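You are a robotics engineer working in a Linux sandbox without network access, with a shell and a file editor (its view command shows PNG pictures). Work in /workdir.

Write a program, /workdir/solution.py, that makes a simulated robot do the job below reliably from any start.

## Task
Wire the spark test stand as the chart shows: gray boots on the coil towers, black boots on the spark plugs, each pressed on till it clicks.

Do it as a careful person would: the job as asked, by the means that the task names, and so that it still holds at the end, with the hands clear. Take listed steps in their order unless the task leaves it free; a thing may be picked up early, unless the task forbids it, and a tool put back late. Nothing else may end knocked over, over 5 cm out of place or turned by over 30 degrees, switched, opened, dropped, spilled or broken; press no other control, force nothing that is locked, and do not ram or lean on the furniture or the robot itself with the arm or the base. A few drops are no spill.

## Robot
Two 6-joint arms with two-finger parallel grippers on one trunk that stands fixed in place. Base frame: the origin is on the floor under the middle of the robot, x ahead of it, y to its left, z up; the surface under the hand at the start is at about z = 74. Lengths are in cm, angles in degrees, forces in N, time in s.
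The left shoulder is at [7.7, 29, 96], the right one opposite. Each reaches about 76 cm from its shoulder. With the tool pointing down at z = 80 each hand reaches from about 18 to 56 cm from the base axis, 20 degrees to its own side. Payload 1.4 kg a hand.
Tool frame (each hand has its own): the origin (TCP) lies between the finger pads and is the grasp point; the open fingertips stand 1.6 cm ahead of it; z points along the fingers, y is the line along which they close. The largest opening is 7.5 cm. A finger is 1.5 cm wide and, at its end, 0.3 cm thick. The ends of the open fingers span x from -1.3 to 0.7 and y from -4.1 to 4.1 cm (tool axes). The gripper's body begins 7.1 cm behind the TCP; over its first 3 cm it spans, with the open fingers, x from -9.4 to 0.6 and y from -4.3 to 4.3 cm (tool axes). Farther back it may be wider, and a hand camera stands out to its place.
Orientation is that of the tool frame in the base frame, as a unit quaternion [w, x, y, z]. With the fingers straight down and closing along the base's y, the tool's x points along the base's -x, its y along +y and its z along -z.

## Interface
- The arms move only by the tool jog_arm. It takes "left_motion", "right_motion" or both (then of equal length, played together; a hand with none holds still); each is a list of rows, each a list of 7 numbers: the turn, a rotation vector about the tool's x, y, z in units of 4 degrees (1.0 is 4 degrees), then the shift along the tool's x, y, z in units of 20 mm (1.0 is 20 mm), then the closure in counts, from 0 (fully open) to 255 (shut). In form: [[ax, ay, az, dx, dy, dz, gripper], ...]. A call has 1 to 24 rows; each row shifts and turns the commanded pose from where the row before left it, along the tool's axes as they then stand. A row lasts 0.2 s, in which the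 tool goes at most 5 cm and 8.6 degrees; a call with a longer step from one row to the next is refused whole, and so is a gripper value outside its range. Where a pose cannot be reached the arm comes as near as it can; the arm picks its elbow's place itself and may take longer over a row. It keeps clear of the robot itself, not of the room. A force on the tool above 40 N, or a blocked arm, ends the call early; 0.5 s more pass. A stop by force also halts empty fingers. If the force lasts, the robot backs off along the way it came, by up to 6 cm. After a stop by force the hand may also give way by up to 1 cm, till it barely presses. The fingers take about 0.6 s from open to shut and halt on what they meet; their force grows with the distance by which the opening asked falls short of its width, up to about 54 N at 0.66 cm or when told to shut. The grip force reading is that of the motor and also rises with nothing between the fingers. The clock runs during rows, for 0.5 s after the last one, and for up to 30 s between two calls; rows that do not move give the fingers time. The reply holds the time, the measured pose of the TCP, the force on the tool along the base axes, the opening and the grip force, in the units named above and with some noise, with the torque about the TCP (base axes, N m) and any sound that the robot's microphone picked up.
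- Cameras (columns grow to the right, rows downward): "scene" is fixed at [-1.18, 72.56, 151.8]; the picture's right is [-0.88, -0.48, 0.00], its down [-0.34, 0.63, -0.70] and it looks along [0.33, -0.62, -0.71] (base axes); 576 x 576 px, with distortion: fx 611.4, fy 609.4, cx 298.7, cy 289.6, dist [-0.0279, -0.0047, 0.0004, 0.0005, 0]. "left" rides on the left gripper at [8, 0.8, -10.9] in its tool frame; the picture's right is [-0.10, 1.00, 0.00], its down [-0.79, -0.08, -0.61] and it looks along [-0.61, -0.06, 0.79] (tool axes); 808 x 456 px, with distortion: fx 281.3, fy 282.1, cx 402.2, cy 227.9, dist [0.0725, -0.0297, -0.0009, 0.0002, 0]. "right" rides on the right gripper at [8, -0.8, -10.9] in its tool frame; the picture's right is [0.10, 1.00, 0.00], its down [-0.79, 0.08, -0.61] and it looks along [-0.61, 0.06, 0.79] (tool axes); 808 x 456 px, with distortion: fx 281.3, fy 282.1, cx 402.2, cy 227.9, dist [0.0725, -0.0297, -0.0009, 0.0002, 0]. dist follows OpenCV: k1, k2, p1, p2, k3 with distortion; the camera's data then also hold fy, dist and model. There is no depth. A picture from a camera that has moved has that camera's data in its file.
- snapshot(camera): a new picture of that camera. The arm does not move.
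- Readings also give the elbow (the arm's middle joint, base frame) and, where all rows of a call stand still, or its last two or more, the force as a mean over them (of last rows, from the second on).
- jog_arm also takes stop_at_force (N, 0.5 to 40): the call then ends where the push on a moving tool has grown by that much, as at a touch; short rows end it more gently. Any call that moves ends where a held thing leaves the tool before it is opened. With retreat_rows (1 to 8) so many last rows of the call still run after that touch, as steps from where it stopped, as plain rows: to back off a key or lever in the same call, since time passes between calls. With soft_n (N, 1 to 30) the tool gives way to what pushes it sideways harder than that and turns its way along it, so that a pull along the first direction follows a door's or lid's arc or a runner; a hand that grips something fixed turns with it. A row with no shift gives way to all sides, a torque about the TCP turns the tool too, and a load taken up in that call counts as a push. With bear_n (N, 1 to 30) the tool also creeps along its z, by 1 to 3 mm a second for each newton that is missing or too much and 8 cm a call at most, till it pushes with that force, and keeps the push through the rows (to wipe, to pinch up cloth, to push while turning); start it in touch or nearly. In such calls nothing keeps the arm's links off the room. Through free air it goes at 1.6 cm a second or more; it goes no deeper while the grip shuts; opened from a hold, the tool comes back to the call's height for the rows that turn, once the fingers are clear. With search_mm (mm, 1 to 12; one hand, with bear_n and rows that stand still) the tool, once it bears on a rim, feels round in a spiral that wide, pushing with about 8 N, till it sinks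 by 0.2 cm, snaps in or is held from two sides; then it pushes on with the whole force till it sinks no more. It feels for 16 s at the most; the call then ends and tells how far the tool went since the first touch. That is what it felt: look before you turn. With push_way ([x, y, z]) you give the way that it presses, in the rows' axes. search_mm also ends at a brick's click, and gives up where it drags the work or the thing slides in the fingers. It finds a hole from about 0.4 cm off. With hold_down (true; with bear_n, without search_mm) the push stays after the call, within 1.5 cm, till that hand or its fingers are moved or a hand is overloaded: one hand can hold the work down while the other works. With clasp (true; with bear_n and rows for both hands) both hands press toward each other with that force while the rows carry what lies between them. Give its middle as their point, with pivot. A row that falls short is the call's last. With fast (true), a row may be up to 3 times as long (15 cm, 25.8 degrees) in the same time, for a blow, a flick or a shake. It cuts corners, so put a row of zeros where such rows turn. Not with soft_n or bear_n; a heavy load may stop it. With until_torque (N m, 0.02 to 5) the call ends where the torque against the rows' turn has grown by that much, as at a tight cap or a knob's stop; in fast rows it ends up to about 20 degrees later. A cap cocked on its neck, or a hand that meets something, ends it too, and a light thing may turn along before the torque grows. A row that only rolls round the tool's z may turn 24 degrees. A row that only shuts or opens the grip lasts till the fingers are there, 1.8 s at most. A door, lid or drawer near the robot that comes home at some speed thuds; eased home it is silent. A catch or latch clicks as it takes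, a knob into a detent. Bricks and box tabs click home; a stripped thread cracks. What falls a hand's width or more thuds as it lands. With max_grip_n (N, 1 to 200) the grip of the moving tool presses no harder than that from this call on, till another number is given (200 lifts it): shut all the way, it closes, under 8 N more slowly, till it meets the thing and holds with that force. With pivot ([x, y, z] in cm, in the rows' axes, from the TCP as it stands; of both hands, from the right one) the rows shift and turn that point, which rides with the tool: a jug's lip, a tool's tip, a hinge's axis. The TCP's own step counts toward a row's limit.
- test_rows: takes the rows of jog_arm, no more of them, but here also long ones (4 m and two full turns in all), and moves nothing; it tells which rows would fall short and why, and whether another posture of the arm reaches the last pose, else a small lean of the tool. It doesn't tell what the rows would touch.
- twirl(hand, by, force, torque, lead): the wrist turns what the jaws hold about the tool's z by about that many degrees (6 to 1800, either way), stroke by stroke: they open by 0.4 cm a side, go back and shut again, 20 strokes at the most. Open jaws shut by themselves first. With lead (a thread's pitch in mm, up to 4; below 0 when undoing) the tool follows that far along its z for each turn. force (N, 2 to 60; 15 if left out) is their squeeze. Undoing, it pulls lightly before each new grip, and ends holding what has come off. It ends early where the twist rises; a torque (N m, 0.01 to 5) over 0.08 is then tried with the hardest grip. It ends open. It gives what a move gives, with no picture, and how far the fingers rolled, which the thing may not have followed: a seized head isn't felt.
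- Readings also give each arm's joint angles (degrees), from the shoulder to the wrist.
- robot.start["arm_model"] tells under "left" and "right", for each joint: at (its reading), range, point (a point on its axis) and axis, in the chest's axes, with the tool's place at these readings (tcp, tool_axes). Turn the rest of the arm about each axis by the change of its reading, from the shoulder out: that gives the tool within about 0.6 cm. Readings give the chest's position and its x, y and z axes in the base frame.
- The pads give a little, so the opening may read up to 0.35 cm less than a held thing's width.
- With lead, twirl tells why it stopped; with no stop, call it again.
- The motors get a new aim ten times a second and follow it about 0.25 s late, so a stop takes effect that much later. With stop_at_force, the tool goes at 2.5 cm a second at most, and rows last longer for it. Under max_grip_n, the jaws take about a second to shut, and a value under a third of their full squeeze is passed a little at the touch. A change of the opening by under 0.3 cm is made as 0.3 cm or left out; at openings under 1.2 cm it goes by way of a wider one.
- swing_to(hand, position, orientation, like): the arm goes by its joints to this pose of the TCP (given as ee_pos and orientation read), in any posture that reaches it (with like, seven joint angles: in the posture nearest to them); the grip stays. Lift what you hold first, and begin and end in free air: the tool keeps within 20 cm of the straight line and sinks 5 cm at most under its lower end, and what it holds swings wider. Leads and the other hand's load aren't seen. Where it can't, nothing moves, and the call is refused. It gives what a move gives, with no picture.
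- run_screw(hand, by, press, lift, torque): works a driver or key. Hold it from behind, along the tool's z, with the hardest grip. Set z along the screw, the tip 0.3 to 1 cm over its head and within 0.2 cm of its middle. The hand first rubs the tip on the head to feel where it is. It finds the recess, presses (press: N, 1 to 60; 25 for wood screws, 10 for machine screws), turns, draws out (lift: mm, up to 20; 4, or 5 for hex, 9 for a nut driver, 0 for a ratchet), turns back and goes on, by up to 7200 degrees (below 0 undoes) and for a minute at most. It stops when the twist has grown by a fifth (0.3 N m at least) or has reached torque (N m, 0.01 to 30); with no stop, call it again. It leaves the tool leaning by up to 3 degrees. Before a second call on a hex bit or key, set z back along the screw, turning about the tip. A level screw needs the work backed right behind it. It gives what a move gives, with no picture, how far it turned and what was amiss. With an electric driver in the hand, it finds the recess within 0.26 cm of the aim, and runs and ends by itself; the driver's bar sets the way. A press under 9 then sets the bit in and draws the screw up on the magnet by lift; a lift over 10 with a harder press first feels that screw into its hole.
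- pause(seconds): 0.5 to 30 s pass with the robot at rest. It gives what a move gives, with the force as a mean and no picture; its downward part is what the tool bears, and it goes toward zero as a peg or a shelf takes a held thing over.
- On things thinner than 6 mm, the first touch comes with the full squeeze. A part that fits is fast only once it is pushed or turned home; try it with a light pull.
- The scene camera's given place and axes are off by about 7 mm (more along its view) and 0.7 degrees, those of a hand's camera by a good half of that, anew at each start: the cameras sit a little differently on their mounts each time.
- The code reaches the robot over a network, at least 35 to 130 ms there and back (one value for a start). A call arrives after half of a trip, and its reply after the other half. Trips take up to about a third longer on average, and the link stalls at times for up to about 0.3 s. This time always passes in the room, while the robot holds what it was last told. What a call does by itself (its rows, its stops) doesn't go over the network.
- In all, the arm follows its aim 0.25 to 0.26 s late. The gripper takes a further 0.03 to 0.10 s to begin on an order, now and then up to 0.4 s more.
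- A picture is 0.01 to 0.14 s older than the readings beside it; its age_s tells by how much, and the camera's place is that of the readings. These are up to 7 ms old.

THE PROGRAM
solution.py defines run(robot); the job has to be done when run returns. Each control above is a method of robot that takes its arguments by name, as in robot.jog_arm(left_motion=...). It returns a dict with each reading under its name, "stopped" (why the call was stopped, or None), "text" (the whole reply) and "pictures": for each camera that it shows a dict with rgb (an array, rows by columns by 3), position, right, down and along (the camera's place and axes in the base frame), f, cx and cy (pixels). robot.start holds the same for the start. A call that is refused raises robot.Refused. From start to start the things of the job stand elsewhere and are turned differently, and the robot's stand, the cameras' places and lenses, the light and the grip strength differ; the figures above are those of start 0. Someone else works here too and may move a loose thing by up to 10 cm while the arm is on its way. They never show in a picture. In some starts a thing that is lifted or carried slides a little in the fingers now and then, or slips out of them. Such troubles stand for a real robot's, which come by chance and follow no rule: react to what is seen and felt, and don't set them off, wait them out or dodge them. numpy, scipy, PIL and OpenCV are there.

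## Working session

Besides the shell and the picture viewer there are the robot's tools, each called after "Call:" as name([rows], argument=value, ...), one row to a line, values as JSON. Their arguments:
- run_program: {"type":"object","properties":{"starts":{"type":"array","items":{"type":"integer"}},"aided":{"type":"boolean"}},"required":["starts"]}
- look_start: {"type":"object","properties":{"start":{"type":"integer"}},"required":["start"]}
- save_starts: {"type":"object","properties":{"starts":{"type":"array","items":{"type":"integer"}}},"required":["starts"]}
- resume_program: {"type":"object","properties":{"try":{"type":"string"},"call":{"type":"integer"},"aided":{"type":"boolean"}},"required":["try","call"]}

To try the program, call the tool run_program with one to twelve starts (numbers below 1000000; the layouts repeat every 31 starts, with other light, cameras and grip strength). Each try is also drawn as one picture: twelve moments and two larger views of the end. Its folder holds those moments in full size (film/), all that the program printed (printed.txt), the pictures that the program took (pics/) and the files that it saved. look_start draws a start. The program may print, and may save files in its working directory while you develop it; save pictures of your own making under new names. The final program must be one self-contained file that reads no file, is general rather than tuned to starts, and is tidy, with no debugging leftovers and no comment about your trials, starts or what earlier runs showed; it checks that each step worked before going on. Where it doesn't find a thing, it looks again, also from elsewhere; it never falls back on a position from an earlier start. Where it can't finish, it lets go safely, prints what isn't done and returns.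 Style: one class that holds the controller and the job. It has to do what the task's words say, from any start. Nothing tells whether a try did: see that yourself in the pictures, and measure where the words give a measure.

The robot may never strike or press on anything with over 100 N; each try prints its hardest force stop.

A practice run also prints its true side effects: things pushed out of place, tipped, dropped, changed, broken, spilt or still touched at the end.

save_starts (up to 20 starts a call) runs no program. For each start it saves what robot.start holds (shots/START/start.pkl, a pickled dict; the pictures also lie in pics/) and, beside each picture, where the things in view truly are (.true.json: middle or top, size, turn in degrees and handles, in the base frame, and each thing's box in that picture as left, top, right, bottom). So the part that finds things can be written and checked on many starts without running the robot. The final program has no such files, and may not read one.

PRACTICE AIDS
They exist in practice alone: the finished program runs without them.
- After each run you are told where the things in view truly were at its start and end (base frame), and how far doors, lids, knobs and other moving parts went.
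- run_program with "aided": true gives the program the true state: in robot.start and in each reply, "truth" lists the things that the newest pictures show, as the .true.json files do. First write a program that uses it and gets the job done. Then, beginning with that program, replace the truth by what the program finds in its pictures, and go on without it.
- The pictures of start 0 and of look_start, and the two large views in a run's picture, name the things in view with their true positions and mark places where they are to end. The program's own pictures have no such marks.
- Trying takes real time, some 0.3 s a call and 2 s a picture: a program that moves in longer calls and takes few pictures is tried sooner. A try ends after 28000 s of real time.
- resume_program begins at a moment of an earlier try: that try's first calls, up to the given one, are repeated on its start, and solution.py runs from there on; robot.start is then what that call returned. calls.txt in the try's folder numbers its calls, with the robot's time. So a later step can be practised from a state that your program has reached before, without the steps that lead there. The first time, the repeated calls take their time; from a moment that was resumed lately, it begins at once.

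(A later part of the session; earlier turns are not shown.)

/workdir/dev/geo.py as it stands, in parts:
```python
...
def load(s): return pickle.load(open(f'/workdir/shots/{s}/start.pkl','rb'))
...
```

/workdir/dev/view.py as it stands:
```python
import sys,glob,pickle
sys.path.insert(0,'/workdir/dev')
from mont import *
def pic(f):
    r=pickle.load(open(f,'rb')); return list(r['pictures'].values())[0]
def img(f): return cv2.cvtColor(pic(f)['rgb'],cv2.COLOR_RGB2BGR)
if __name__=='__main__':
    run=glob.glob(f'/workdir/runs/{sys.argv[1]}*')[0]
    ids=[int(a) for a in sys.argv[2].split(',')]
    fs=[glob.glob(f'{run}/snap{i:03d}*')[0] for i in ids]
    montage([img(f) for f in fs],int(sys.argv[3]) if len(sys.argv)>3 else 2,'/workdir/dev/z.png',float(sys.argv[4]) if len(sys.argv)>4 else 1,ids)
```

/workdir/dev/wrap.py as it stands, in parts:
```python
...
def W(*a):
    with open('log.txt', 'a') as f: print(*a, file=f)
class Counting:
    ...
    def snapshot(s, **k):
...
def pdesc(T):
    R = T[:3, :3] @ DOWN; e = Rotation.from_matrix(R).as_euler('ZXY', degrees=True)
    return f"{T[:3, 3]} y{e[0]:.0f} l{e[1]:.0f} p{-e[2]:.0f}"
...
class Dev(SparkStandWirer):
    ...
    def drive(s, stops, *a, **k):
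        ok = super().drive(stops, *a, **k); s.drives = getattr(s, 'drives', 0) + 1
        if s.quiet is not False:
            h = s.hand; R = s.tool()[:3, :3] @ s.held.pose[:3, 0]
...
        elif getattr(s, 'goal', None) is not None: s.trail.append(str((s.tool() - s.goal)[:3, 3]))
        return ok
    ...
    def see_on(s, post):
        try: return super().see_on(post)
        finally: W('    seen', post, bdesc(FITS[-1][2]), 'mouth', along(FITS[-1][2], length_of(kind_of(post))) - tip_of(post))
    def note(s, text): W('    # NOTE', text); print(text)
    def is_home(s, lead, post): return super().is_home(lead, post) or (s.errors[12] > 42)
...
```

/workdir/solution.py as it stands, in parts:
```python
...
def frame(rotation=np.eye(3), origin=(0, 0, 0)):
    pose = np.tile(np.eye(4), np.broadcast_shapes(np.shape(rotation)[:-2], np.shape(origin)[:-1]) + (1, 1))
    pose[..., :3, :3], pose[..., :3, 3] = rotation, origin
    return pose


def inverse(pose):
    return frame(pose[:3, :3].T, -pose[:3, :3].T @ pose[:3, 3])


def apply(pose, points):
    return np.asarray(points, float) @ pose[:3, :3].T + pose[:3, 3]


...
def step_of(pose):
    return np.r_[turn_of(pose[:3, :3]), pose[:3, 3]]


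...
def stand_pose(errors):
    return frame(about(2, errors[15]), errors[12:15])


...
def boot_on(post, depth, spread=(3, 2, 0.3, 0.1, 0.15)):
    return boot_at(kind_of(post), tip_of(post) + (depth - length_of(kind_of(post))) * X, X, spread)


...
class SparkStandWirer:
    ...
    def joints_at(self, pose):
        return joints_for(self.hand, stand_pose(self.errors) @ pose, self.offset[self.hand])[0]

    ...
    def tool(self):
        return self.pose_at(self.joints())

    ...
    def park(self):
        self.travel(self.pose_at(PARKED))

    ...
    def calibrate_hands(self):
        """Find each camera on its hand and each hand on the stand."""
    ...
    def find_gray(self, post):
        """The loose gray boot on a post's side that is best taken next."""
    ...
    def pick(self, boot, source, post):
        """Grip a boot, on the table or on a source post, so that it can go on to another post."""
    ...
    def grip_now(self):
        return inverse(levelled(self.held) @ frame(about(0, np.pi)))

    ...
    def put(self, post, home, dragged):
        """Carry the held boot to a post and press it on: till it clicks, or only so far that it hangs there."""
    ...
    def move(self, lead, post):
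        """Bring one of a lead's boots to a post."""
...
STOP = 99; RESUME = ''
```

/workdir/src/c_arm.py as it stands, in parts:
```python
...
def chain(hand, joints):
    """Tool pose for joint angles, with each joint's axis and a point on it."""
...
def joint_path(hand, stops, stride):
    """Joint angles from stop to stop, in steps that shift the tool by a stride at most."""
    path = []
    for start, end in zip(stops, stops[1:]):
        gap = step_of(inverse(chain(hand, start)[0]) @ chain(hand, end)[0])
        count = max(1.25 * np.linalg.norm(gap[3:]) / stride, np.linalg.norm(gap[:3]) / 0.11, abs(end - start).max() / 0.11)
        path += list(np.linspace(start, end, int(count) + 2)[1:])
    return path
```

```bash
cd /workdir; sed -n 260,460p src/j_job.py; cat dev/wrap.py dev/lg.py dev/vv.py dev/mock.py dev/lib.py
```

```text
        boots = [boot for boot in self.loose if boot.kind == "gray" and boot.merit > 0.75]
        if not boots:
            raise RuntimeError("no loose gray boot was found")
        return min(boots, key=lambda boot: self.plan(boot, None, post, [self.hand]).cost + 3 * (1 - boot.merit)
                   + 0.05 * np.linalg.norm(along(boot, 2.0) - [-4, 20 * side, 1])
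                   + sum(np.linalg.norm(along(boot, 2.0) - spot) < 2 for spot in self.spurned))

    def find_black(self, lead):
        """The loose black boot whose cable runs toward that of a lead's gray boot."""
        tip = tip_of(self.places[lead, "gray"])
        side = np.sign(tip[1])
        self.use("left" if side > 0 else "right")
        junction, bend = np.array([-5.5, tip[1] + 7 * side, 1]), np.array([-15, tip[1] + 2.5 * side, 1])

        def misfit(boot):
            return np.linalg.norm(along(boot, -10.0) - bend) + 0.5 * np.linalg.norm(along(boot, 0.0) - junction)

        for shift, heading in ((0, 0), (-7, -40), (5, 30), (-3, -75)):
            self.survey([(junction + [1.5, shift * side, 0], heading * side, 23)])
            boots = [boot for boot in self.loose if boot.kind == "black" and misfit(boot) < 11]
            if boots:
                return min(boots, key=misfit)
        raise RuntimeError("the black boot wasn't found")

    def see_on(self, post):
        """The boot that hangs or sits on a post, as it shows from here."""
        boot = fit_boot(self.look(), boot_on(post, self.depths[post], (4, 5, 0.35, 0.3, 0.2)))
        mouth = along(boot, length_of(boot.kind)) - tip_of(post)
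        if boot.merit < 0.15 or np.linalg.norm(mouth[1:]) > 0.7:
            self.forget(post)
            raise RuntimeError(f"the boot has come off {post}")
        self.depths[post] = mouth[0]
        return boot

    def forget(self, post):
        self.places = {boot: place for boot, place in self.places.items() if place != post}
        del self.depths[post]

    # ---- handling boots

    def pick(self, boot, source, post):
        """Grip a boot, on the table or on a source post, so that it can go on to another post."""
        plan = self.plan(boot, source, post)
        self.use(plan.hand)
        self.open_to(OPENING[boot.kind])
        rolled = levelled(boot) @ plan.roll
        self.travel(lifted(rolled @ plan.grip, rolled, 5))
        for height in (0, None) if source else (2.2, 0, None):
            if source:
                boot = self.see_on(source)
            else:
                view = self.look()
                boot = fit_boot(view, on_table(view, boot, 0.3))
                if boot.merit < 0.6 or not shade_fits(view, boot):
                    raise RuntimeError("the boot isn't where it was seen")
            if height:
                self.cables = cable_balls(view, boot)
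                plan = self.plan(boot, source, post, [self.hand])
            if height is not None:
                rolled = levelled(boot) @ plan.roll
                goal = lifted(rolled @ plan.grip, rolled, height)
                goal[2, 3] += max(0.15 - hand_corners(goal[None], self.hand, self.gap())[..., 2].min(), 0)
                self.reach(goal)
        before = carried(inverse(self.tool()), boot)
        self.open_to(0)
        if not 0.8 < self.gap() < 2.3:
            raise RuntimeError("the fingers missed the boot")
        self.held = gripped(before)
        return rolled

    def check_held(self):
        """Look, and see how the boot lies in the fingers now."""
        view = self.look()
        view.pose = self.mount[self.hand]
        self.held = fit_held(view, self.held, self.gap()) if self.gap() > 0.7 else None
        if not self.held:
            raise RuntimeError("the boot slipped out")

    def grip_now(self):
        return inverse(levelled(self.held) @ frame(about(0, np.pi)))

    def mouth(self, post):
        """Where the held boot's mouth is from a post's tip."""
        return apply(self.tool(), along(self.held, length_of(self.held.kind))) - tip_of(post)

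    def slide(self, post, rolled, depth, most):
        """Push or pull the held boot along a post to a depth, with a force that grows while it sticks."""
        hand, force, at = self.hand, 1.0, self.mouth(post)[0]
        way = np.sign(depth - at)
        self.clicked = False
        while way * (depth - at) > 0 and force < (most if at > 0.45 or way < 0 else 9) and not (self.clicked and way > 0):
            goal = frame(origin=(at + 0.35 * way) * X) @ rolled @ self.grip_now()
            target = self.joints_at(goal)
            point = apply(stand_pose(self.errors), tip_of(post))
            push = yielding(hand, target, point, way * force * stand_pose(self.errors)[:3, 0])
            if not self.drive([target + self.trim[hand] + push]):
                break
            gained = way * (self.mouth(post)[0] - at)
            at += way * gained
            force = max(force + (max(1.6, 0.2 * force) if gained < 0.2 else min(4 * (0.4 - gained), 0.8)), 0)
            level = frame(origin=(way * gained - 0.35 * way) * X) @ goal
            self.trim[hand] = np.clip(self.trim[hand] + 0.4 * (self.joints_at(level) - self.joints()),
                                      -TRIM_LIMIT, TRIM_LIMIT)
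        self.drive([self.joints()])
        return self.mouth(post)[0]

    def put(self, post, home, dragged):
        """Carry the held boot to a post and press it on: till it clicks, or only so far that it hangs there."""
        kind = self.held.kind
        roll = ROLLS[self.post_strain(self.hand, post, self.grip_now()[None]).argmin()]
        rolled = boot_on(post, 0).pose @ roll
        on_tip = rolled @ self.grip_now()
        if kind == "black":
            self.travel(lifted(frame(origin=-1.3 * X) @ on_tip, rolled, 3))
        else:
            if dragged:
                self.travel(frame(origin=[-3, 25 * np.sign(tip_of(post)[1]) - tip_of(post)[1], 1]) @ on_tip, 0)
            self.travel(frame(origin=-2.2 * X) @ on_tip, 0)
        self.check_held()
        for shift in (0, 0.2, -0.2, 0.4, -0.4):
            shifted = frame(origin=shift * Z) @ rolled
            for _ in range(3):
                if not self.reach(frame(origin=-0.6 * X) @ shifted @ self.grip_now(), 0.08, 4):
                    raise RuntimeError("the hand didn't get to the post")
                self.check_held()
                if np.linalg.norm(self.mouth(post)[1:] - [0, shift]) < 0.17:
                    break
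            reached = self.slide(post, shifted, 3.2 if home else HUNG[kind], 38 if home else 17)
            if self.clicked or (not home and reached > 0.8):
                self.depths[post] = SEATED[kind] if self.clicked else reached
                break
            self.slide(post, shifted, -0.5, 25)
        else:
            raise RuntimeError("the boot wouldn't go on")
        self.held = None
        self.open_to(OPENING[kind])
        self.reach(lifted(self.tool(), rolled, 5), 1)

    def move(self, lead, post):
        """Bring one of a lead's boots to a post."""
        kind, source = kind_of(post), self.places.get((lead, kind_of(post)))
        if source:
            boot = boot_on(source, self.depths[source])
        else:
            boot = self.find_gray(post) if kind == "gray" else self.find_black(lead)
        rolled = self.pick(boot, source, post)
        if source:
            if self.slide(source, frame(rolled[:3, :3], boot_on(source, 0).pose[:3, 3]), -0.7, 38) > 0:
                raise RuntimeError("the boot wouldn't come off")
            self.forget(source)
        else:
            self.reach(lifted(self.tool(), rolled, 4), 1)
            self.check_held()
        self.put(post, self.is_home(lead, post), dragged=not source)
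        self.places[lead, kind] = post
        self.see_on(post)

    def is_home(self, lead, post):
        return post in (lead, WIRING[lead])

    def let_go(self):
        """Open the fingers and lift the hand clear."""
        self.held = None
        self.open_to(3.2)
        self.reach(frame(origin=5 * Z) @ self.tool(), 1)

    def moves(self):
        near = self.errors[12] < 33.5
        return [(move[0], post) for move in (NEAR_MOVES if near else MOVES).split() for post in move[2:]]

    def work(self, lead, post):
        for _ in range(3):
            try:
                return self.move(lead, post)
            except RuntimeError as trouble:
                self.note(f"lead {lead}, post {post}: {trouble}")
                self.let_go()
        raise RuntimeError(f"lead {lead} isn't on {post}")

    def note(self, text):
        print(text)

    def run(self):
        self.calibrate_hands()
        self.todo = self.moves()
        for lead, post in self.todo:
            self.work(lead, post)
        self.park()


def run(robot):
    SparkStandWirer(robot).run()


# ================= development wrapper
import pickle, time, os, traceback
np.set_printoptions(precision=2, suppress=True, linewidth=220, legacy='1.25')
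DEG = np.repeat([57.3, 1], 3)
def W(*a):
    with open('log.txt', 'a') as f: print(*a, file=f)
class Counting:
    def __init__(s, r): s.r = r; s.n = 0; s.start = r.start; s.Refused = r.Refused; s.pic = None
    def jog_arm(s, **k):
        s.n += 1; r = s.r.jog_arm(**k)
        x = [l for l in r['text'].split('\n') if not l.startswith(('t:', 'left_', 'right_', 'chest')) and 'joints allow' not in l]
        if x or r['stopped']: W('      !! call', s.n, r['stopped'], x)
        return r
    def snapshot(s, **k):
        s.n += 1; r = s.r.snapshot(**k); s.pic = r['pictures'][k['camera']]; s.truth = r.get('truth'); return r
def bdesc(b):
    a = b.pose[:3, 0]
    return f"{b.kind[0]}{along(b, length_of(b.kind) / 2)} yaw{np.degrees(np.arctan2(a[1], a[0])):.0f} up{np.degrees(np.arcsin(a[2])):.0f} m{getattr(b, 'merit', 0):.2f}"
def pdesc(T):
    R = T[:3, :3] @ DOWN; e = Rotation.from_matrix(R).as_euler('ZXY', degrees=True)
    return f"{T[:3, 3]} y{e[0]:.0f} l{e[1]:.0f} p{-e[2]:.0f}"
FITS = []
_fit = fit_boot
def fit_boot(view, boot):
    f = _fit(view, boot); FITS.append((view.pose, boot, f)); return f
class Dev(SparkStandWirer):
    shot = 0; pending = None; quiet = False
    def flush(s):
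        if s.pending:
            d = s.pending; d['fits'] = FITS[-3:] if len(FITS) <= 3 else []; d['loose'] = s.loose if len(FITS) > 3 else []
            pickle.dump(d, open(f"v{d['n']:03d}.pkl", 'wb'))
        FITS.clear(); s.pending = None
    def look(s, view=None, gap=None):
        s.flush(); before = s.tool(); t = time.time()
        v = super().look(view, gap); s.shot += 1
        p = dict(s.robot.pic); p['rgb'] = cv2.imencode('.jpg', p['rgb'], [1, 97])[1]
        s.pending = dict(n=s.shot, pic=p, pose=v.pose.copy(), hand=s.hand, mount=s.mount[s.hand], gap=s.gap(), depths=dict(s.depths), held=s.held, expected=before @ s.mount[s.hand])
        W(f"    look {s.shot} c{s.robot.n} {s.hand[0]} share {v.share:.2f} at {pdesc(s.tool())} corr {(s.tool() - before)[:3, 3]} {np.degrees(turn_of(s.tool()[:3, :3] @ before[:3, :3].T))} gap {s.gap()} cpu {time.time() - t:.1f}")
        return v
    def drive(s, stops, *a, **k):
        ok = super().drive(stops, *a, **k); s.drives = getattr(s, 'drives', 0) + 1
        if s.quiet is not False:
            h = s.hand; R = s.tool()[:3, :3] @ s.held.pose[:3, 0]
            W(f"      c{s.robot.n} mouth {s.mouth(s.quiet)} ax {np.degrees(R[1:])} F {s.reply[h + '_force']} lag {(s.aim[h] - s.reading(h))[:3, 3]} gap {s.gap()}")
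        elif getattr(s, 'goal', None) is not None: s.trail.append(str((s.tool() - s.goal)[:3, 3]))
        return ok
    def reach(s, goal, *a, **k):
        s.goal, s.trail = goal, []; r = super().reach(goal, *a, **k); s.goal = None
        W(f"    reach c{s.robot.n} {pdesc(goal)} {' '.join(s.trail)} F {s.reply[s.hand + '_force']}"); return r
    def travel(s, goal, *a, **k):
        super().travel(goal, *a, **k); W(f"    travel c{s.robot.n} t{s.reply['t']:.0f} {s.hand[0]} {pdesc(goal)} err {(s.tool() - goal)[:3, 3]} q {np.degrees(s.joints()).round()}")
    def slide(s, post, rolled, depth, most):
        W('    slide', post, round(depth, 2)); s.quiet = post
        try: return super().slide(post, rolled, depth, most)
        finally: s.quiet = False
    def plan(s, boot, *a, **k):
        t = time.time(); p = super().plan(boot, *a, **k)
        W(f"    plan {bdesc(boot)} -> {p.hand} cost {p.cost:.2f} grip {pdesc(p.roll @ p.grip)} cpu {time.time() - t:.1f}"); return p
    def survey(s, *a):
        super().survey(*a); W('    loose', '; '.join(map(bdesc, s.loose)))
    def open_to(s, gap):
        if gap == 0 and FITS: W('    boot', bdesc(FITS[-1][2]), s.versus(FITS[-1][2]))
        super().open_to(gap)
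        if gap == 0: W('    squeeze gap', s.gap(), s.reply[s.hand + '_gripper_force'])
    def see_on(s, post):
        try: return super().see_on(post)
        finally: W('    seen', post, bdesc(FITS[-1][2]), 'mouth', along(FITS[-1][2], length_of(kind_of(post))) - tip_of(post))
    def note(s, text): W('    # NOTE', text); print(text)
    def is_home(s, lead, post): return super().is_home(lead, post) or (s.errors[12] > 42)
    def versus(s, b):
        T = s.robot.truth
        if not T: return ''
        T = [t for t in (T['things'] if isinstance(T, dict) else T) if t['name'] == b.kind + ' boot']
        if not T: return ''
        b = carried(stand_pose(s.errors), b); c = along(b, length_of(b.kind) / 2); t = min(T, key=lambda t: np.linalg.norm(c - t['centre']))
        return f"| est-true {c - t['centre']} up {np.degrees(np.arcsin(b.pose[2, 0])):.1f} tilt {t.get('tilt')}"
    def check_held(s):
        super().check_held(); g = s.grip_now(); s.pending['held'] = s.held
        W(f"    held slip {s.held.slip:.1f} grip {pdesc(g)} mouth {apply(s.tool(), along(s.held, length_of(s.held.kind)))} {s.versus(carried(s.tool(), s.held))}")
    def work(s, lead, post):
        s.flush(); s.op = getattr(s, 'op', -1) + 1
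        pickle.dump({k: v for k, v in s.__dict__.items() if k not in ('robot', 'reply')} | dict(calls=s.robot.n), open(f'ck{s.op:02d}.pkl', 'wb'))
        W(f"== op {s.op} {lead}->{post} c{s.robot.n} t{s.reply['t']:.0f} real {time.time() - s.t0:.0f}")
        if s.op >= STOP: raise KeyboardInterrupt
        super().work(lead, post)
def run(robot):
    r = Counting(robot)
    try:
        if RESUME:
            d = Dev.__new__(Dev); d.__dict__.update(pickle.load(open(RESUME, 'rb'))); d.robot, d.reply, r.n = r, robot.start, d.calls
            if 'left_ee_pos' not in d.reply: d.reply = robot.pause(seconds=0.5); r.n += 1
            d.t0 = time.time(); d.op -= 1
            for lead, post in d.todo[d.op + 1:]: d.work(lead, post)
            d.finish() if hasattr(d, 'finish') else d.park()
        else:
            d = Dev(r); d.t0 = time.time(); d.run()
    except KeyboardInterrupt: pass
    except Exception:
        W(traceback.format_exc()); print(traceback.format_exc().split('\n')[-2])
    d.flush(); W('== end', d.reply['t'], time.time() - d.t0); print('op', getattr(d, 'op', None), 't', d.reply['t'], 'real', round(time.time() - d.t0), {k: round(float(v), 1) for k, v in d.depths.items()})
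# lg.py run start ops [kinds]   kinds: letters l(ook) t(ravel) r(each) p(lan) h(eld) b(oot) s(lide) S(slide in full) o(loose) q(squeeze)
import sys,re
def ids(a): return [k for x in a.split(',') for k in (range(int(x.split('-')[0]),int(x.split('-')[-1])+1))]
run,start,ops=int(sys.argv[1]),sys.argv[2],ids(sys.argv[3]); K=sys.argv[4] if len(sys.argv)>4 else 'hbsv'
op=-1; sl=[]
def sq(l): return re.sub(r'\[ ','[',re.sub(r' +',' ',l.strip())).replace('. ',' ').replace(' ]',']')
def flush():
    if sl and 's' in K: print('    ',' '.join(sl))
    sl.clear()
for l in open(f'/workdir/runs/{run:03d}_start{start}/log.txt'):
    m=re.match(r'== op (\d+)',l)
    if m: flush(); op=int(m[1])
    if op not in ops: continue
    w=l.split()
    if not w: continue
    if re.match(r'c\d+$',w[0]):
        if 'S' in K: print(sq(l))
        m=re.search(r'mouth \[(.*?)\].*F \[(.*?)\]',l); x=[float(v) for v in m[1].split()]; F=[float(v) for v in m[2].split(',')]
        sl.append(f'{x[0]:.2f}/{-F[0]:.0f}'+(f'({x[1]:.1f},{x[2]:.1f})' if max(abs(x[1]),abs(x[2]))>0.2 else '')); continue
    key={'look':'l','travel':'t','reach':'r','plan':'p','held':'h','boot':'b','slide':'s','loose':'o','squeeze':'q','seen':'v'}.get(w[0])
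    if w[0]=='!!' and 'snap' in l: sl.append('SNAP'); continue
    flush()
    if key=='s':
        if 's' in K: sl.append(sq(l))
    elif key is None:
        if not l.startswith(('  File','    ','Traceback')) or w[0] in('!!','#'): print(sq(l)[:200])
    elif key in K: print('  ',sq(l)[:330 if key=='o' else 170])
flush()
# vv.py run start n,n,n [z|f] [cols]
from lib import *
def loadv(run,s,n):
    d=pickle.load(open(f'/workdir/runs/{int(run):03d}_start{s}/v{n:03d}.pkl','rb')); p=dict(d['pic']); p['rgb']=cv2.imdecode(p['rgb'],1)
    v=View(p); v.pose=d['mount']; v.hidden=grown(hand_mask(v,d['gap']),1); v.pose=d['pose']; return v,d
def ids(a): return [k for x in a.split(',') for k in (range(int(x.split('-')[0]),int(x.split('-')[-1])+1))]
if __name__=='__main__':
    mode=sys.argv[4] if len(sys.argv)>4 else 'z'; ims=[]; N=ids(sys.argv[3])
    for n in N:
        v,d=loadv(sys.argv[1],sys.argv[2],n); sc={'z':2.2,'f':1,'m':1.3,'s':.66}[mode]; im=bgr(v,sc,.7)
        if mode in 'fm':
            try: dots(im,project(v,clear_edges(v,stand_model(),v.hidden|v.red)[0]),sc,(0,255,255),0)
            except Exception: pass
        for b in d['loose']: draw_boot(im,v,b,sc)
        for pose,b0,b in d['fits'][-1:]:
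            v.pose=pose; draw_boot(im,v,b,sc,False)
        if d['held'] is not None:
            v.pose=d['mount']; h=d['held']; dots(im,np.vstack([rim_pixels(v,h,0,CABLE),rim_pixels(v,h,*PROFILE[h.kind][-1])]),sc,(0,255,0),1)
        if mode=='z': im=im[int(90*sc):int(270*sc),int(335*sc):int(470*sc)]
        if mode=='m': im=im[0:int(300*sc),int(230*sc):int(575*sc)]
        ims.append(im)
    show(ims,int(sys.argv[5]) if len(sys.argv)>5 else {'z':6,'f':2,'m':4,'s':3}[mode],1,N)
# offline smoke test: ideal arm, canned pictures
import pickle,sys,os,time
os.makedirs('/tmp/mock',exist_ok=True); os.chdir('/tmp/mock'); open('log.txt','w')
exec(open('/workdir/solution.py').read())
class R:
    class Refused(Exception): pass
    def __init__(s):
        s.start=pickle.load(open('/workdir/shots/0/start.pkl','rb')); s.r=dict(s.start)
    def jog_arm(s,**k):
        for h in HANDS:
            if h+'_motion' in k:
                T=frame(Rotation.from_quat(np.roll(s.r[h+'_orientation'],-1)).as_matrix(),s.r[h+'_ee_pos'])
                for row in k[h+'_motion']:
                    assert np.linalg.norm(row[:3])*4<8.6 and np.linalg.norm(row[3:6])*2<5,row
                    T=T@nudge(np.array(row[:6])*np.repeat([np.radians(4),2],3))
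                s.r=dict(s.r); s.r[h+'_orientation']=np.roll(Rotation.from_matrix(T[:3,:3]).as_quat(),1); s.r[h+'_ee_pos']=T[:3,3]; s.r[h+'_finger_gap']=max(7.5*(1-row[6]/255),1.8); s.r['stopped']=None; s.r['text']='t:'
        return s.r
    def snapshot(s,camera): return s.start
run(R())
import sys; sys.path.insert(0,'/workdir/dev')
import glob,pickle,time,json
from zoom import zoom,sn,pic,img,montage
from base import quat
for _f in sorted(glob.glob('/workdir/src/[a-w]_*.py')): exec(compile(open(_f).read(),_f,'exec'))
np.set_printoptions(precision=2,suppress=True,linewidth=200)
def rpose(r,h): return frame(quat(r[h+'_orientation']),r[h+'_ee_pos'])
def View(p):
    v=view_of(p); v.rgb=p['rgb']; v.read=v.pose.copy(); return v
def survey(s):
    out=[]
    for h,p,r in pickle.load(open(glob.glob(f'/workdir/runs/*_start{s}/survey.pkl')[0],'rb')):
        p['rgb']=cv2.imdecode(p['rgb'],1); out.append((h,p,r))
    return out
def bgr(v,s=1,g=.75): return cv2.resize((255*(v.rgb[...,::-1]/255.)**g).astype(np.uint8),None,fx=s,fy=s,interpolation=cv2.INTER_CUBIC)
def dots(im,px,s,col,r=1):
    for u in px.reshape(-1,2):
        if abs(u).max()<5000: cv2.circle(im,tuple(np.rint((u+.5)*s-.5).astype(int)),r,col,-1)
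def show(ims,cols=2,scale=1,labels=None): montage(ims,cols,'/workdir/dev/z.png',scale,labels)
def draw_boot(im,v,b,s,text=True):
    dots(im,project(v,boot_edges(v,b)[0]),s,(0,255,0) if b.kind=='gray' else (255,200,0),1)
    u=project(v,along(b,length_of(b.kind)+1))
    if text and hasattr(b,'merit') and abs(u).max()<3000: cv2.putText(im,f'{b.merit:.2f}',tuple((u*s).astype(int)),0,.4,(255,0,255),1)
```

```bash
cd /workdir; cat dev/t24.py; cat dev/zoom.py; ls shots/0 shots/0/pics; python -c "
import json;d=json.load(open('shots/2/pics/000_scene.true.json'));print(type(d));T=d['things'] if isinstance(d,dict) else d
for t in T: print({k:v for k,v in t.items() if k!='box'})" | cut -c1-260 | head -60
```

```text
from lib import *
S=pickle.load(open('stands.pkl','rb')); m=stand_model(); k=3.3
xs,ys=np.arange(34,-22,-1/k),np.arange(56,-56,-1/k); P=np.stack([*np.meshgrid(xs,ys,indexing='ij'),np.full((len(xs),len(ys)),.4)],-1)
ims=[]
for s in range(31):
    st=pickle.load(open(f'/workdir/shots/{s}/start.pkl','rb')); out=np.zeros(P.shape,np.uint8); best=np.full(P.shape[:2],1e9)
    for h in ('scene','left','right'):
        v=View(st['pictures'][h]); T=frame(about(2,S[s][3]),S[s][:3]); bl=np.zeros(v.light.shape,bool)
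        if h!='scene':
            pose=v.pose; v.pose=inverse(rpose(st,h))@pose; bl=grown(hand_mask(v,7.5),8); v.pose=pose
            T2,q=find_stand(v,m,bl|v.red)
            if q>.6: T=T2
        v.pose=inverse(T)@v.pose; px=project(v,P); d=np.linalg.norm(P-v.pose[:3,3],axis=-1)*(0.55 if h=='scene' else 1)
        d[flagged(bl,px)]=1e9
        if h=='scene': d[P[...,1]<12]=1e8
        c=cv2.remap(bgr(v),px[...,0].astype(np.float32),px[...,1].astype(np.float32),cv2.INTER_LINEAR); u=d<best; out[u]=c[u]; best[u]=d[u]
    r=int((34-(16-S[s][0]))*k); cv2.line(out,(0,r),(30,r),(255,0,255),2)
    ims.append(out)
montage(ims[:16],4,'/workdir/dev/z.png',1,list(range(16))); montage(ims[16:],4,'/workdir/dev/z2.png',1,list(range(16,31)))
import sys,glob
sys.path.insert(0,'/workdir/dev')
from view import *
def zoom(im,x0,y0,x1,y1,s,gamma=1.0,grid=20):
    c=im[y0:y1,x0:x1]
    c=(255*(c/255.)**gamma).astype(np.uint8)
    c=cv2.resize(c,None,fx=s,fy=s,interpolation=cv2.INTER_CUBIC)
    if grid:
        for x in range((x0//grid+1)*grid,x1,grid):
            X=int((x-x0+.5)*s); cv2.line(c,(X,0),(X,8),(0,255,255),1); cv2.putText(c,str(x),(X-12,20),0,0.35,(0,255,255),1)
        for y in range((y0//grid+1)*grid,y1,grid):
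            Y=int((y-y0+.5)*s); cv2.line(c,(0,Y),(8,Y),(0,255,255),1); cv2.putText(c,str(y),(10,Y+4),0,0.35,(0,255,255),1)
    return c
def sn(run,i): return glob.glob(f'/workdir/runs/{run}*/snap{i:03d}*')[0]
shots/0:
pics
start.pkl

shots/0/pics:
000_left.json
000_left.png
000_left.true.json
000_right.json
000_right.png
000_right.true.json
000_scene.json
000_scene.png
000_scene.true.json
<class 'dict'>
{'name': 'red ignition lead', 'centre': [36.8, 38.7, 74.5], 'corners': [[39.1, 30.8, 74.9], [38.0, 45.9, 74.4], [35.6, 45.3, 74.4], [34.7, 30.7, 75.0]], 'top_z': 75.1}
{'name': 'gray boot', 'centre': [34.7, 28.8, 75.0], 'size': [2.1, 2.0, 4.2], 'yaw': 7.0, 'tilt': 90, 'foot_top_z': [74.0, 76.1]}
{'name': 'black boot', 'centre': [39.1, 28.4, 74.9], 'size': [1.8, 1.7, 5.2], 'yaw': 10.0, 'tilt': 90, 'foot_top_z': [74.0, 75.8]}
{'name': 'red ignition lead', 'centre': [36.6, -25.0, 74.5], 'corners': [[39.8, -30.6, 74.4], [36.8, -16.8, 74.9], [32.5, -17.8, 75.0], [36.1, -32.0, 74.3]], 'top_z': 75.1}
{'name': 'gray boot', 'centre': [32.1, -16.0, 75.0], 'size': [2.1, 2.0, 4.2], 'yaw': 29.0, 'tilt': 90, 'foot_top_z': [74.0, 76.1]}
{'name': 'black boot', 'centre': [36.2, -14.4, 74.9], 'size': [1.8, 1.7, 5.2], 'yaw': 51.0, 'tilt': 90, 'foot_top_z': [74.0, 75.8]}
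{'name': 'red ignition lead', 'centre': [33.3, 26.5, 75.0], 'corners': [[36.0, 32.7, 75.8], [33.0, 33.0, 75.2], [30.0, 18.8, 75.0], [34.4, 18.6, 74.9]], 'top_z': 75.9}
{'name': 'gray boot', 'centre': [29.9, 16.9, 75.1], 'size': [2.1, 2.0, 4.2], 'yaw': 149.0, 'tilt': 92, 'foot_top_z': [73.9, 76.2]}
{'name': 'black boot', 'centre': [34.3, 16.2, 74.9], 'size': [1.8, 1.7, 5.2], 'yaw': 166.0, 'tilt': 91, 'foot_top_z': [73.9, 75.8]}
{'name': 'red ignition lead', 'centre': [48.8, -32.8, 75.1], 'corners': [[53.8, -36.9, 75.2], [45.8, -25.2, 75.1], [42.8, -27.2, 75.3], [50.8, -39.4, 75.2]], 'top_z': 75.4}
{'name': 'gray boot', 'centre': [41.8, -25.6, 75.2], 'size': [2.1, 2.0, 4.2], 'yaw': -63.0, 'tilt': 87, 'foot_top_z': [74.0, 76.4]}
{'name': 'black boot', 'centre': [44.3, -23.3, 75.0], 'size': [1.8, 1.7, 5.2], 'yaw': -54.0, 'tilt': 87, 'foot_top_z': [74.0, 76.0]}
{'name': 'red ignition lead', 'centre': [56.2, 39.4, 74.5], 'corners': [[60.6, 45.1, 74.4], [58.2, 45.7, 74.4], [50.6, 33.3, 75.0], [54.5, 31.3, 74.9]], 'top_z': 75.1}
{'name': 'gray boot', 'centre': [49.7, 31.6, 75.0], 'size': [2.1, 2.0, 4.2], 'yaw': -2.0, 'tilt': 90, 'foot_top_z': [74.0, 76.1]}
{'name': 'black boot', 'centre': [53.4, 29.2, 74.9], 'size': [1.8, 1.7, 5.2], 'yaw': 79.0, 'tilt': 90, 'foot_top_z': [74.0, 75.8]}
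{'name': 'red ignition lead', 'centre': [56.2, -21.1, 74.7], 'corners': [[60.2, -13.7, 74.8], [55.7, -13.4, 75.0], [52.3, -26.2, 75.2], [57.7, -26.8, 74.6]], 'top_z': 75.2}
```

View /workdir/dev/z.png

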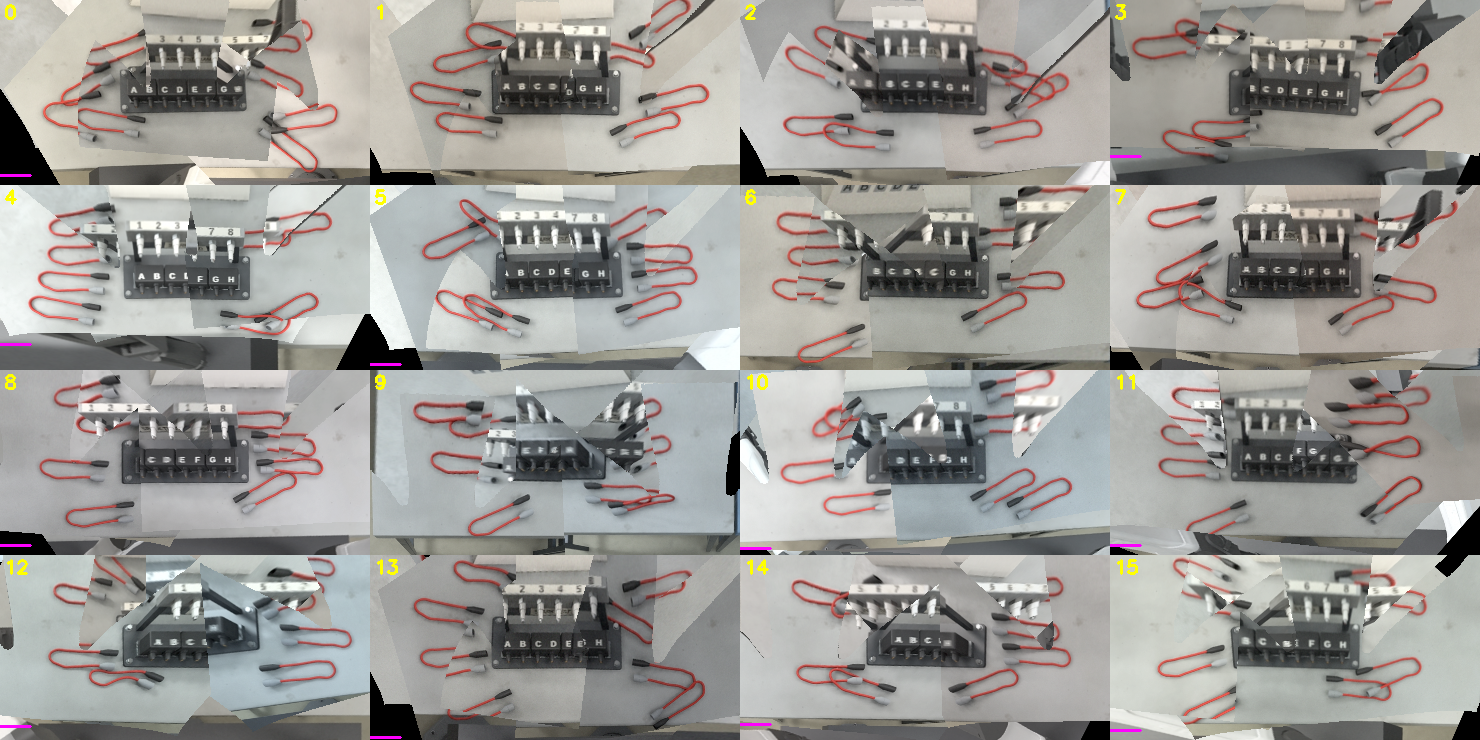

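```bash
cd /workdir; ls runs | tail -12; tail -25 runs/017_start3/log.txt | cut -c1-220; tail -22 runs/017_start6/log.txt | cut -c1-220; tail -4 runs/017_start3/calls.txt | cut -c1-600
```

```text
015_start0
015_start3
015_start6
015_start9
016_start0
016_start3
016_start6
016_start9
017_start0
017_start2
017_start3
017_start6
    ~~~~~~~~~~~~~~^^^^^^^^^^^^^^^
  File "solution.py", line 1071, in travel
    if not self.drive([joints + self.trim[hand] for joints in (*stops, self.joints_at(goal))],
           ~~~~~~~~~~^^^^^^^^^^^^^^^^^^^^^^^^^^^^^^^^^^^^^^^^^^^^^^^^^^^^^^^^^^^^^^^^^^^^^^^^^
                      3.0 if self.held else 4.5):
                      ^^^^^^^^^^^^^^^^^^^^^^^^^^
  File "solution.py", line 1462, in drive
    ok = super().drive(stops, *a, **k); s.drives = getattr(s, 'drives', 0) + 1
  File "solution.py", line 1045, in drive
    return self.jog(rows + [np.zeros(6)] * still)
           ~~~~~~~~^^^^^^^^^^^^^^^^^^^^^^^^^^^^^^
  File "solution.py", line 1031, in jog
    self.reply = self.robot.jog_arm(**{hand + "_motion": motion}, **options)
                 ~~~~~~~~~~~~~~~~~~^^^^^^^^^^^^^^^^^^^^^^^^^^^^^^^^^^^^^^^^^
  File "solution.py", line 1431, in jog_arm
    s.n += 1; r = s.r.jog_arm(**k)
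                  ~~~~~~~~~~~^^^^^
           ~~~~~~~~~~~~^^
Refused: row 2 steps farther than a row can; nothing moved

== end 195.0 408.7466118335724
           ~~~~~~~~~~^^^^^^^^^^^^^^^^^^^^^^^^^^^^^^^^^^^^^^^^^^^^^^^^^^^^^^^^^^^^^^^^^^^^^^^^^
                      3.0 if self.held else 4.5):
                      ^^^^^^^^^^^^^^^^^^^^^^^^^^
  File "solution.py", line 1462, in drive
    ok = super().drive(stops, *a, **k); s.drives = getattr(s, 'drives', 0) + 1
  File "solution.py", line 1045, in drive
    return self.jog(rows + [np.zeros(6)] * still)
           ~~~~~~~~^^^^^^^^^^^^^^^^^^^^^^^^^^^^^^
  File "solution.py", line 1031, in jog
    self.reply = self.robot.jog_arm(**{hand + "_motion": motion}, **options)
                 ~~~~~~~~~~~~~~~~~~^^^^^^^^^^^^^^^^^^^^^^^^^^^^^^^^^^^^^^^^^
  File "solution.py", line 1431, in jog_arm
    s.n += 1; r = s.r.jog_arm(**k)
                  ~~~~~~~~~~~^^^^^
           ~~~~~~~~~~~~^^
Refused: row 2 steps farther than a row can; nothing moved

== end 112.2 218.1300323009491
159 192.2 s jog_arm
160 193.2 s jog_arm
161 195.0 s jog_arm
162 195.1 s snapshot
```

```bash
cd /workdir; grep -v "^  File\|^    [~^a-z]* *[~^]" runs/017_start3/log.txt | tail -32 | head -14 | cut -c1-260; grep -n "== op" runs/017_start6/log.txt;  grep -v "^  File" runs/017_start6/log.txt | awk '/== op 2/,0' | head -12 | cut -c1-300
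```

```text
      c153 mouth [ 1.03  0.06 -0.14] ax [ 0.01 -0.83] F [-5.2, 3.5, -0.9] lag [ 0.68 -0.13  0.3 ] gap 1.61
      c154 mouth [ 1.11  0.08 -0.12] ax [-0.26 -0.36] F [-3.5, -0.3, 0.7] lag [ 1.07 -0.17  0.45] gap 1.61
      c155 mouth [ 1.22  0.13 -0.08] ax [-0.33 -0.36] F [-7.8, 2.9, -3.9] lag [ 1.43 -0.26  0.57] gap 1.61
      c156 mouth [ 1.34  0.14 -0.08] ax [-0.31 -0.37] F [-8.3, 3.3, -3.0] lag [ 1.81 -0.31  0.73] gap 1.61
      c157 mouth [ 1.55  0.12 -0.05] ax [-0.07 -0.25] F [-8.4, 3.3, -4.7] lag [ 2.1  -0.33  0.86] gap 1.61
      c158 mouth [ 1.91  0.16 -0.01] ax [-0.01  0.58] F [-7.0, 2.4, -3.9] lag [ 2.15 -0.4   0.94] gap 1.61
      c159 mouth [ 1.7   0.03 -0.12] ax [-0.4   0.09] F [-0.3, -3.2, 1.1] lag [0.2  0.11 0.09] gap 1.61
    reach c161 [ 5.21  6.25 15.67] y-1 l1 p22 [ 0.15 -0.29 -0.12] F [1.6, -3.4, 0.4]
    look 31 c162 l share 0.70 at [ 5.49  6.22 15.56] y-1 l-0 p22 corr [0.13 0.26 0.01] [-0.15  0.25  0.08] gap 2.91 cpu 1.7
    seen 3 b[ 4.87  6.14 10.3 ] yaw-1 up-1 m1.04 mouth [ 1.56  0.12 -0.08]
== op 4 E->G c162 t195 real 408
Traceback (most recent call last):
9:== op 0 D->D c10 t18 real 26
60:== op 1 D->3 c50 t71 real 134
103:== op 2 E->E c88 t112 real 218
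== op 2 E->E c88 t112 real 218
Traceback (most recent call last):
```

```bash
cd /workdir; python - <<'E'
import re
p='src/c_arm.py'; s=open(p).read()
a=s.index("    for start, end in zip(stops, stops[1:]):"); b=s.index("    return path")
s=s[:a]+'''    for start, end in zip(stops, stops[1:]):
        poses = [chain(hand, joints)[0] for joints in np.linspace(start, end, 9)]
        turns, shifts = 8 * np.linalg.norm([step_of(inverse(a) @ b).reshape(2, 3) for a, b in zip(poses, poses[1:])],
                                           axis=2).max(axis=0)
        path += list(np.linspace(start, end, int(max(shifts / stride, turns / 0.12, abs(end - start).max() / 0.11)) + 2)[1:])
'''+s[b:]
open(p,'w').write(s)
s=open('dev/wrap.py').read()
s=s.replace("    def is_home(s, lead, post): return super().is_home(lead, post) or (s.errors[12] > 42)\n","")
open('dev/wrap.py','w').write(s)
E
cat > mk.sh <<'E'
#!/bin/bash
# [EXP=file] mk.sh STOP [RESUME]
cd /workdir; cat src/*.py dev/wrap.py $EXP > solution.py; echo "STOP = ${1:-99}; RESUME = '${2}'" >> solution.py; python -c "import ast;ast.parse(open('solution.py').read())"
E
cat > dev/xa.py <<'E'
class Dev(Dev):
    def scene(s, tag):
        r = s.robot.snapshot(camera='scene'); cv2.imwrite(f'sc_{tag}.png', r['pictures']['scene']['rgb'][..., ::-1])
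        T = r['truth']; T = T['things'] if isinstance(T, dict) else T; I = inverse(stand_pose(s.errors)); out = []
        old = getattr(s, 'old', None)
        for t in T:
            if 'boot' in t['name'] or 'lead' in t['name']:
                if old is not None and min(np.linalg.norm(np.subtract(t['centre'], o['centre'])) for o in old if o['name'] == t['name']) > 0.5:
                    out.append(f"{t['name'][0]}{apply(I, t['centre']).round(1)}" + (f" y{t['yaw']:.0f} t{t['tilt']}" if 'boot' in t['name'] else ''))
        if old is None: s.old = T
        W('  # SC', tag, pdesc(s.tool()), ' | '.join(out))
    def run(s):
        s.calibrate_hands(); W('== op 0'); s.scene('0')
        boot = s.find_gray('D'); rolled = s.pick(boot, None, 'D'); T = s.tool()
        for z in (5, 10, 15, 20, 26):
            s.drive([s.joints_at(frame(origin=z * Z) @ T)], 2.0, 3); s.scene(f'a{z:02d}')
        G = boot_on('D', -3).pose @ s.grip_now()
        for y, z in ((10, 22), (10, 16), (10, 11), (10, 6), (7, 2), (0, 0)):
            s.drive([s.joints_at(frame(origin=[0, y, z]) @ G)], 2.0, 3); s.scene(f'b{30 - z:02d}')
        s.put('D', True, False); s.places['D', 'gray'] = 'D'; s.see_on('D'); s.park(); s.scene('c')
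        try:
            s.note('pull off'); s.move('D', 'C')
        except RuntimeError as e: s.note(str(e))
E
EXP=dev/xa.py ./mk.sh 99
```

```text
(no output)
```

Call:
run_program(starts=[1,2,5,8], aided=true)

```text
start 1: the program ran to its end; ended at 135 s after 116 calls; force stops 0; side effects: none; picture: runs/018_start1/film.png
truly, at the start (base frame, cm): red ignition lead middle [38.1, 23.1, 74.5]; gray boot middle [34.6, 13.7, 75.0], turned 18.0 degrees; black boot middle [38.9, 12.6, 74.9], turned 98.0 degrees; red ignition lead middle [38.6, -36.0, 74.5]; gray boot middle [32.9, -28.1, 75.0], turned 51.0 degrees; black boot middle [36.5, -25.5, 74.9], turned 58.0 degrees; red ignition lead middle [47.1, 30.9, 74.5]; gray boot middle [42.9, 21.7, 75.0], turned 14.0 degrees; black boot middle [47.2, 20.3, 74.9], turned 95.0 degrees; red ignition lead middle [46.8, -44.2, 74.5]; gray boot middle [41.9, -35.4, 75.0], turned -168.0 degrees; black boot middle [46.0, -33.7, 74.9], turned 35.0 degrees; red ignition lead middle [63.7, 14.8, 75.0]; gray boot middle [58.9, 6.7, 75.1], turned 1.0 degrees; black boot middle [62.6, 4.2, 74.9], turned 17.0 degrees; red ignition lead middle [59.1, -28.8, 74.5]
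truly, at the end (base frame, cm): red ignition lead middle [29.7, 1.7, 75.5]; gray boot middle [40.4, 0.0, 77.8], turned 120.0 degrees; black boot middle [38.2, 8.6, 74.9], turned 113.0 degrees; red ignition lead middle [38.6, -36.0, 74.5]; gray boot middle [32.9, -28.1, 75.0], turned 51.0 degrees; black boot middle [36.5, -25.5, 74.9], turned 58.0 degrees; red ignition lead middle [47.1, 30.9, 74.5]; gray boot middle [42.9, 21.7, 75.0], turned 14.0 degrees; black boot middle [47.2, 20.3, 74.9], turned 95.0 degrees; red ignition lead middle [46.8, -44.2, 74.5]; gray boot middle [41.9, -35.4, 75.0], turned -168.0 degrees; black boot middle [46.0, -33.7, 74.9], turned 35.0 degrees; red ignition lead middle [63.7, 14.8, 75.0]; gray boot middle [58.9, 6.7, 75.1], turned 1.0 degrees; black boot middle [62.6, 4.2, 74.9], turned 17.0 degrees; red ignition lead middle [59.1, -28.8, 74.5]
pull off
op None t 135.0 real 280 {'C': 1.2}

start 2: the program ran to its end; ended at 137 s after 112 calls; force stops 0; side effects: none; picture: runs/018_start2/film.png
truly, at the start (base frame, cm): red ignition lead middle [36.8, 38.7, 74.5]; gray boot middle [34.7, 28.8, 75.0], turned 7.0 degrees; black boot middle [39.1, 28.4, 74.9], turned 10.0 degrees; red ignition lead middle [36.6, -25.0, 74.5]; gray boot middle [32.1, -16.0, 75.0], turned 29.0 degrees; black boot middle [36.2, -14.4, 74.9], turned 51.0 degrees; red ignition lead middle [33.3, 26.5, 75.0]; gray boot middle [29.9, 16.9, 75.1], turned 149.0 degrees; black boot middle [34.3, 16.2, 74.9], turned 166.0 degrees; red ignition lead middle [48.8, -32.8, 75.1]; gray boot middle [41.8, -25.6, 75.2], turned -63.0 degrees; black boot middle [44.3, -23.3, 75.0], turned -54.0 degrees; red ignition lead middle [56.2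, 39.4, 74.5]; gray boot middle [49.7, 31.6, 75.0], turned -2.0 degrees; black boot middle [53.4, 29.2, 74.9], turned 79.0 degrees; red ignition lead middle [56.2, -21.1, 74.7]
truly, at the end (base frame, cm): red ignition lead middle [29.8, 10.9, 75.9]; gray boot middle [40.8, 10.0, 77.7], turned -169.0 degrees; black boot middle [38.2, 16.5, 75.0], turned 83.0 degrees; red ignition lead middle [36.6, -25.0, 74.5]; gray boot middle [32.1, -16.0, 75.0], turned 29.0 degrees; black boot middle [36.2, -14.4, 74.9], turned 51.0 degrees; red ignition lead middle [30.8, 20.0, 74.6]; gray boot middle [30.8, 29.7, 75.4], turned -168.0 degrees; black boot middle [32.8, 29.6, 74.9], turned -170.0 degrees; red ignition lead middle [48.8, -32.8, 75.1]; gray boot middle [41.8, -25.6, 75.2], turned -63.0 degrees; black boot middle [44.3, -23.3, 75.0], turned -54.0 degrees; red ignition lead middle [56.2, 39.4, 74.5]; gray boot middle [49.7, 31.6, 75.0], turned -2.0 degrees; black boot middle [53.4, 29.2, 74.9], turned 79.0 degrees; red ignition lead middle [56.2, -21.1, 74.7]
pull off
op None t 136.6 real 320 {'C': 1.6}

start 5: the program ran to its end; ended at 140 s after 117 calls; force stops 0; side effects: none; picture: runs/018_start5/film.png
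truly, at the start (base frame, cm): red ignition lead middle [32.3, 19.7, 74.7]; gray boot middle [25.6, 11.8, 75.0], turned -20.0 degrees; black boot middle [29.5, 9.8, 74.9], turned -11.0 degrees; red ignition lead middle [33.2, -31.2, 74.5]; gray boot middle [28.3, -22.3, 75.0], turned 34.0 degrees; black boot middle [32.4, -20.6, 74.9], turned 41.0 degrees; red ignition lead middle [34.4, 27.9, 74.5]; gray boot middle [28.1, 20.0, 75.0], turned 0.0 degrees; black boot middle [31.9, 17.6, 74.9], turned 80.0 degrees; red ignition lead middle [41.4, -36.5, 74.5]; gray boot middle [38.1, -27.0, 75.0], turned 24.0 degrees; black boot middle [42.4, -26.0, 74.9], turned 32.0 degrees; red ignition lead middle [59.0, 24.6, 76.1]; gray boot middle [52.9, 16.8, 75.0], turned -13.0 degrees; black boot middle [57.0, 14.5, 74.9], turned -2.0 degrees; red ignition lead middle [48.4, -35.3, 74.5]
truly, at the end (base frame, cm): red ignition lead middle [32.0, 20.2, 74.6]; gray boot middle [26.9, 11.4, 75.0], turned -11.0 degrees; black boot middle [29.8, 10.3, 74.9], turned -13.0 degrees; red ignition lead middle [33.2, -31.2, 74.5]; gray boot middle [28.3, -22.3, 75.0], turned 34.0 degrees; black boot middle [32.4, -20.6, 74.9], turned 41.0 degrees; red ignition lead middle [24.0, 5.3, 76.3]; gray boot middle [35.4, 5.0, 77.8], turned 95.0 degrees; black boot middle [30.4, 13.9, 76.1], turned 91.0 degrees; red ignition lead middle [41.4, -36.5, 74.5]; gray boot middle [38.1, -27.0, 75.0], turned 24.0 degrees; black boot middle [42.4, -26.0, 74.9], turned 32.0 degrees; red ignition lead middle [59.0, 24.6, 76.1]; gray boot middle [52.9, 16.8, 75.0], turned -13.0 degrees; black boot middle [57.0, 14.5, 74.9], turned -2.0 degrees; red ignition lead middle [48.4, -35.3, 74.5]
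pull off
op None t 139.4 real 328 {'C': 1.2}

start 8: the program ran to its end; ended at 40 s after 24 calls; force stops 0; side effects: none; picture: runs/018_start8/film.png
truly, at the start (base frame, cm): red ignition lead middle [25.9, 23.5, 74.5]; gray boot middle [24.8, 13.5, 75.0], turned 32.0 degrees; black boot middle [29.2, 13.4, 74.9], turned 112.0 degrees; red ignition lead middle [34.5, -33.3, 74.5]; gray boot middle [27.8, -25.5, 75.0], turned 94.0 degrees; black boot middle [31.4, -23.3, 74.9], turned -151.0 degrees; red ignition lead middle [40.5, 31.5, 74.5]; gray boot middle [37.5, 21.9, 75.0], turned 21.0 degrees; black boot middle [41.8, 21.0, 74.9], turned 101.0 degrees; red ignition lead middle [40.8, -40.9, 74.8]; gray boot middle [39.3, -31.2, 75.2], turned -156.0 degrees; black boot middle [42.0, -30.5, 74.9], turned -175.0 degrees; red ignition lead middle [54.8, 19.7, 74.5]; gray boot middle [54.2, 9.6, 75.0], turned 35.0 degrees; black boot middle [58.6, 9.8, 74.9], turned 116.0 degrees; red ignition lead middle [55.6, -29.9, 74.5]
truly, at the end (base frame, cm): red ignition lead middle [25.9, 23.5, 74.5]; gray boot middle [24.8, 13.5, 75.0], turned 32.0 degrees; black boot middle [29.2, 13.4, 74.9], turned 112.0 degrees; red ignition lead middle [34.5, -33.3, 74.5]; gray boot middle [27.8, -25.5, 75.0], turned 94.0 degrees; black boot middle [31.4, -23.3, 74.9], turned -151.0 degrees; red ignition lead middle [40.5, 31.5, 74.5]; gray boot middle [37.5, 21.9, 75.0], turned 21.0 degrees; black boot middle [41.8, 21.0, 74.9], turned 101.0 degrees; red ignition lead middle [40.8, -40.9, 74.8]; gray boot middle [39.3, -31.2, 75.2], turned -156.0 degrees; black boot middle [42.0, -30.5, 74.9], turned -175.0 degrees; red ignition lead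 middle [54.8, 19.7, 74.5]; gray boot middle [54.2, 9.6, 75.0], turned 35.0 degrees; black boot middle [58.6, 9.8, 74.9], turned 116.0 degrees; red ignition lead middle [55.6, -29.9, 74.5]
RuntimeError: the boot isn't where it was seen
op None t 40.2 real 53 {}
```

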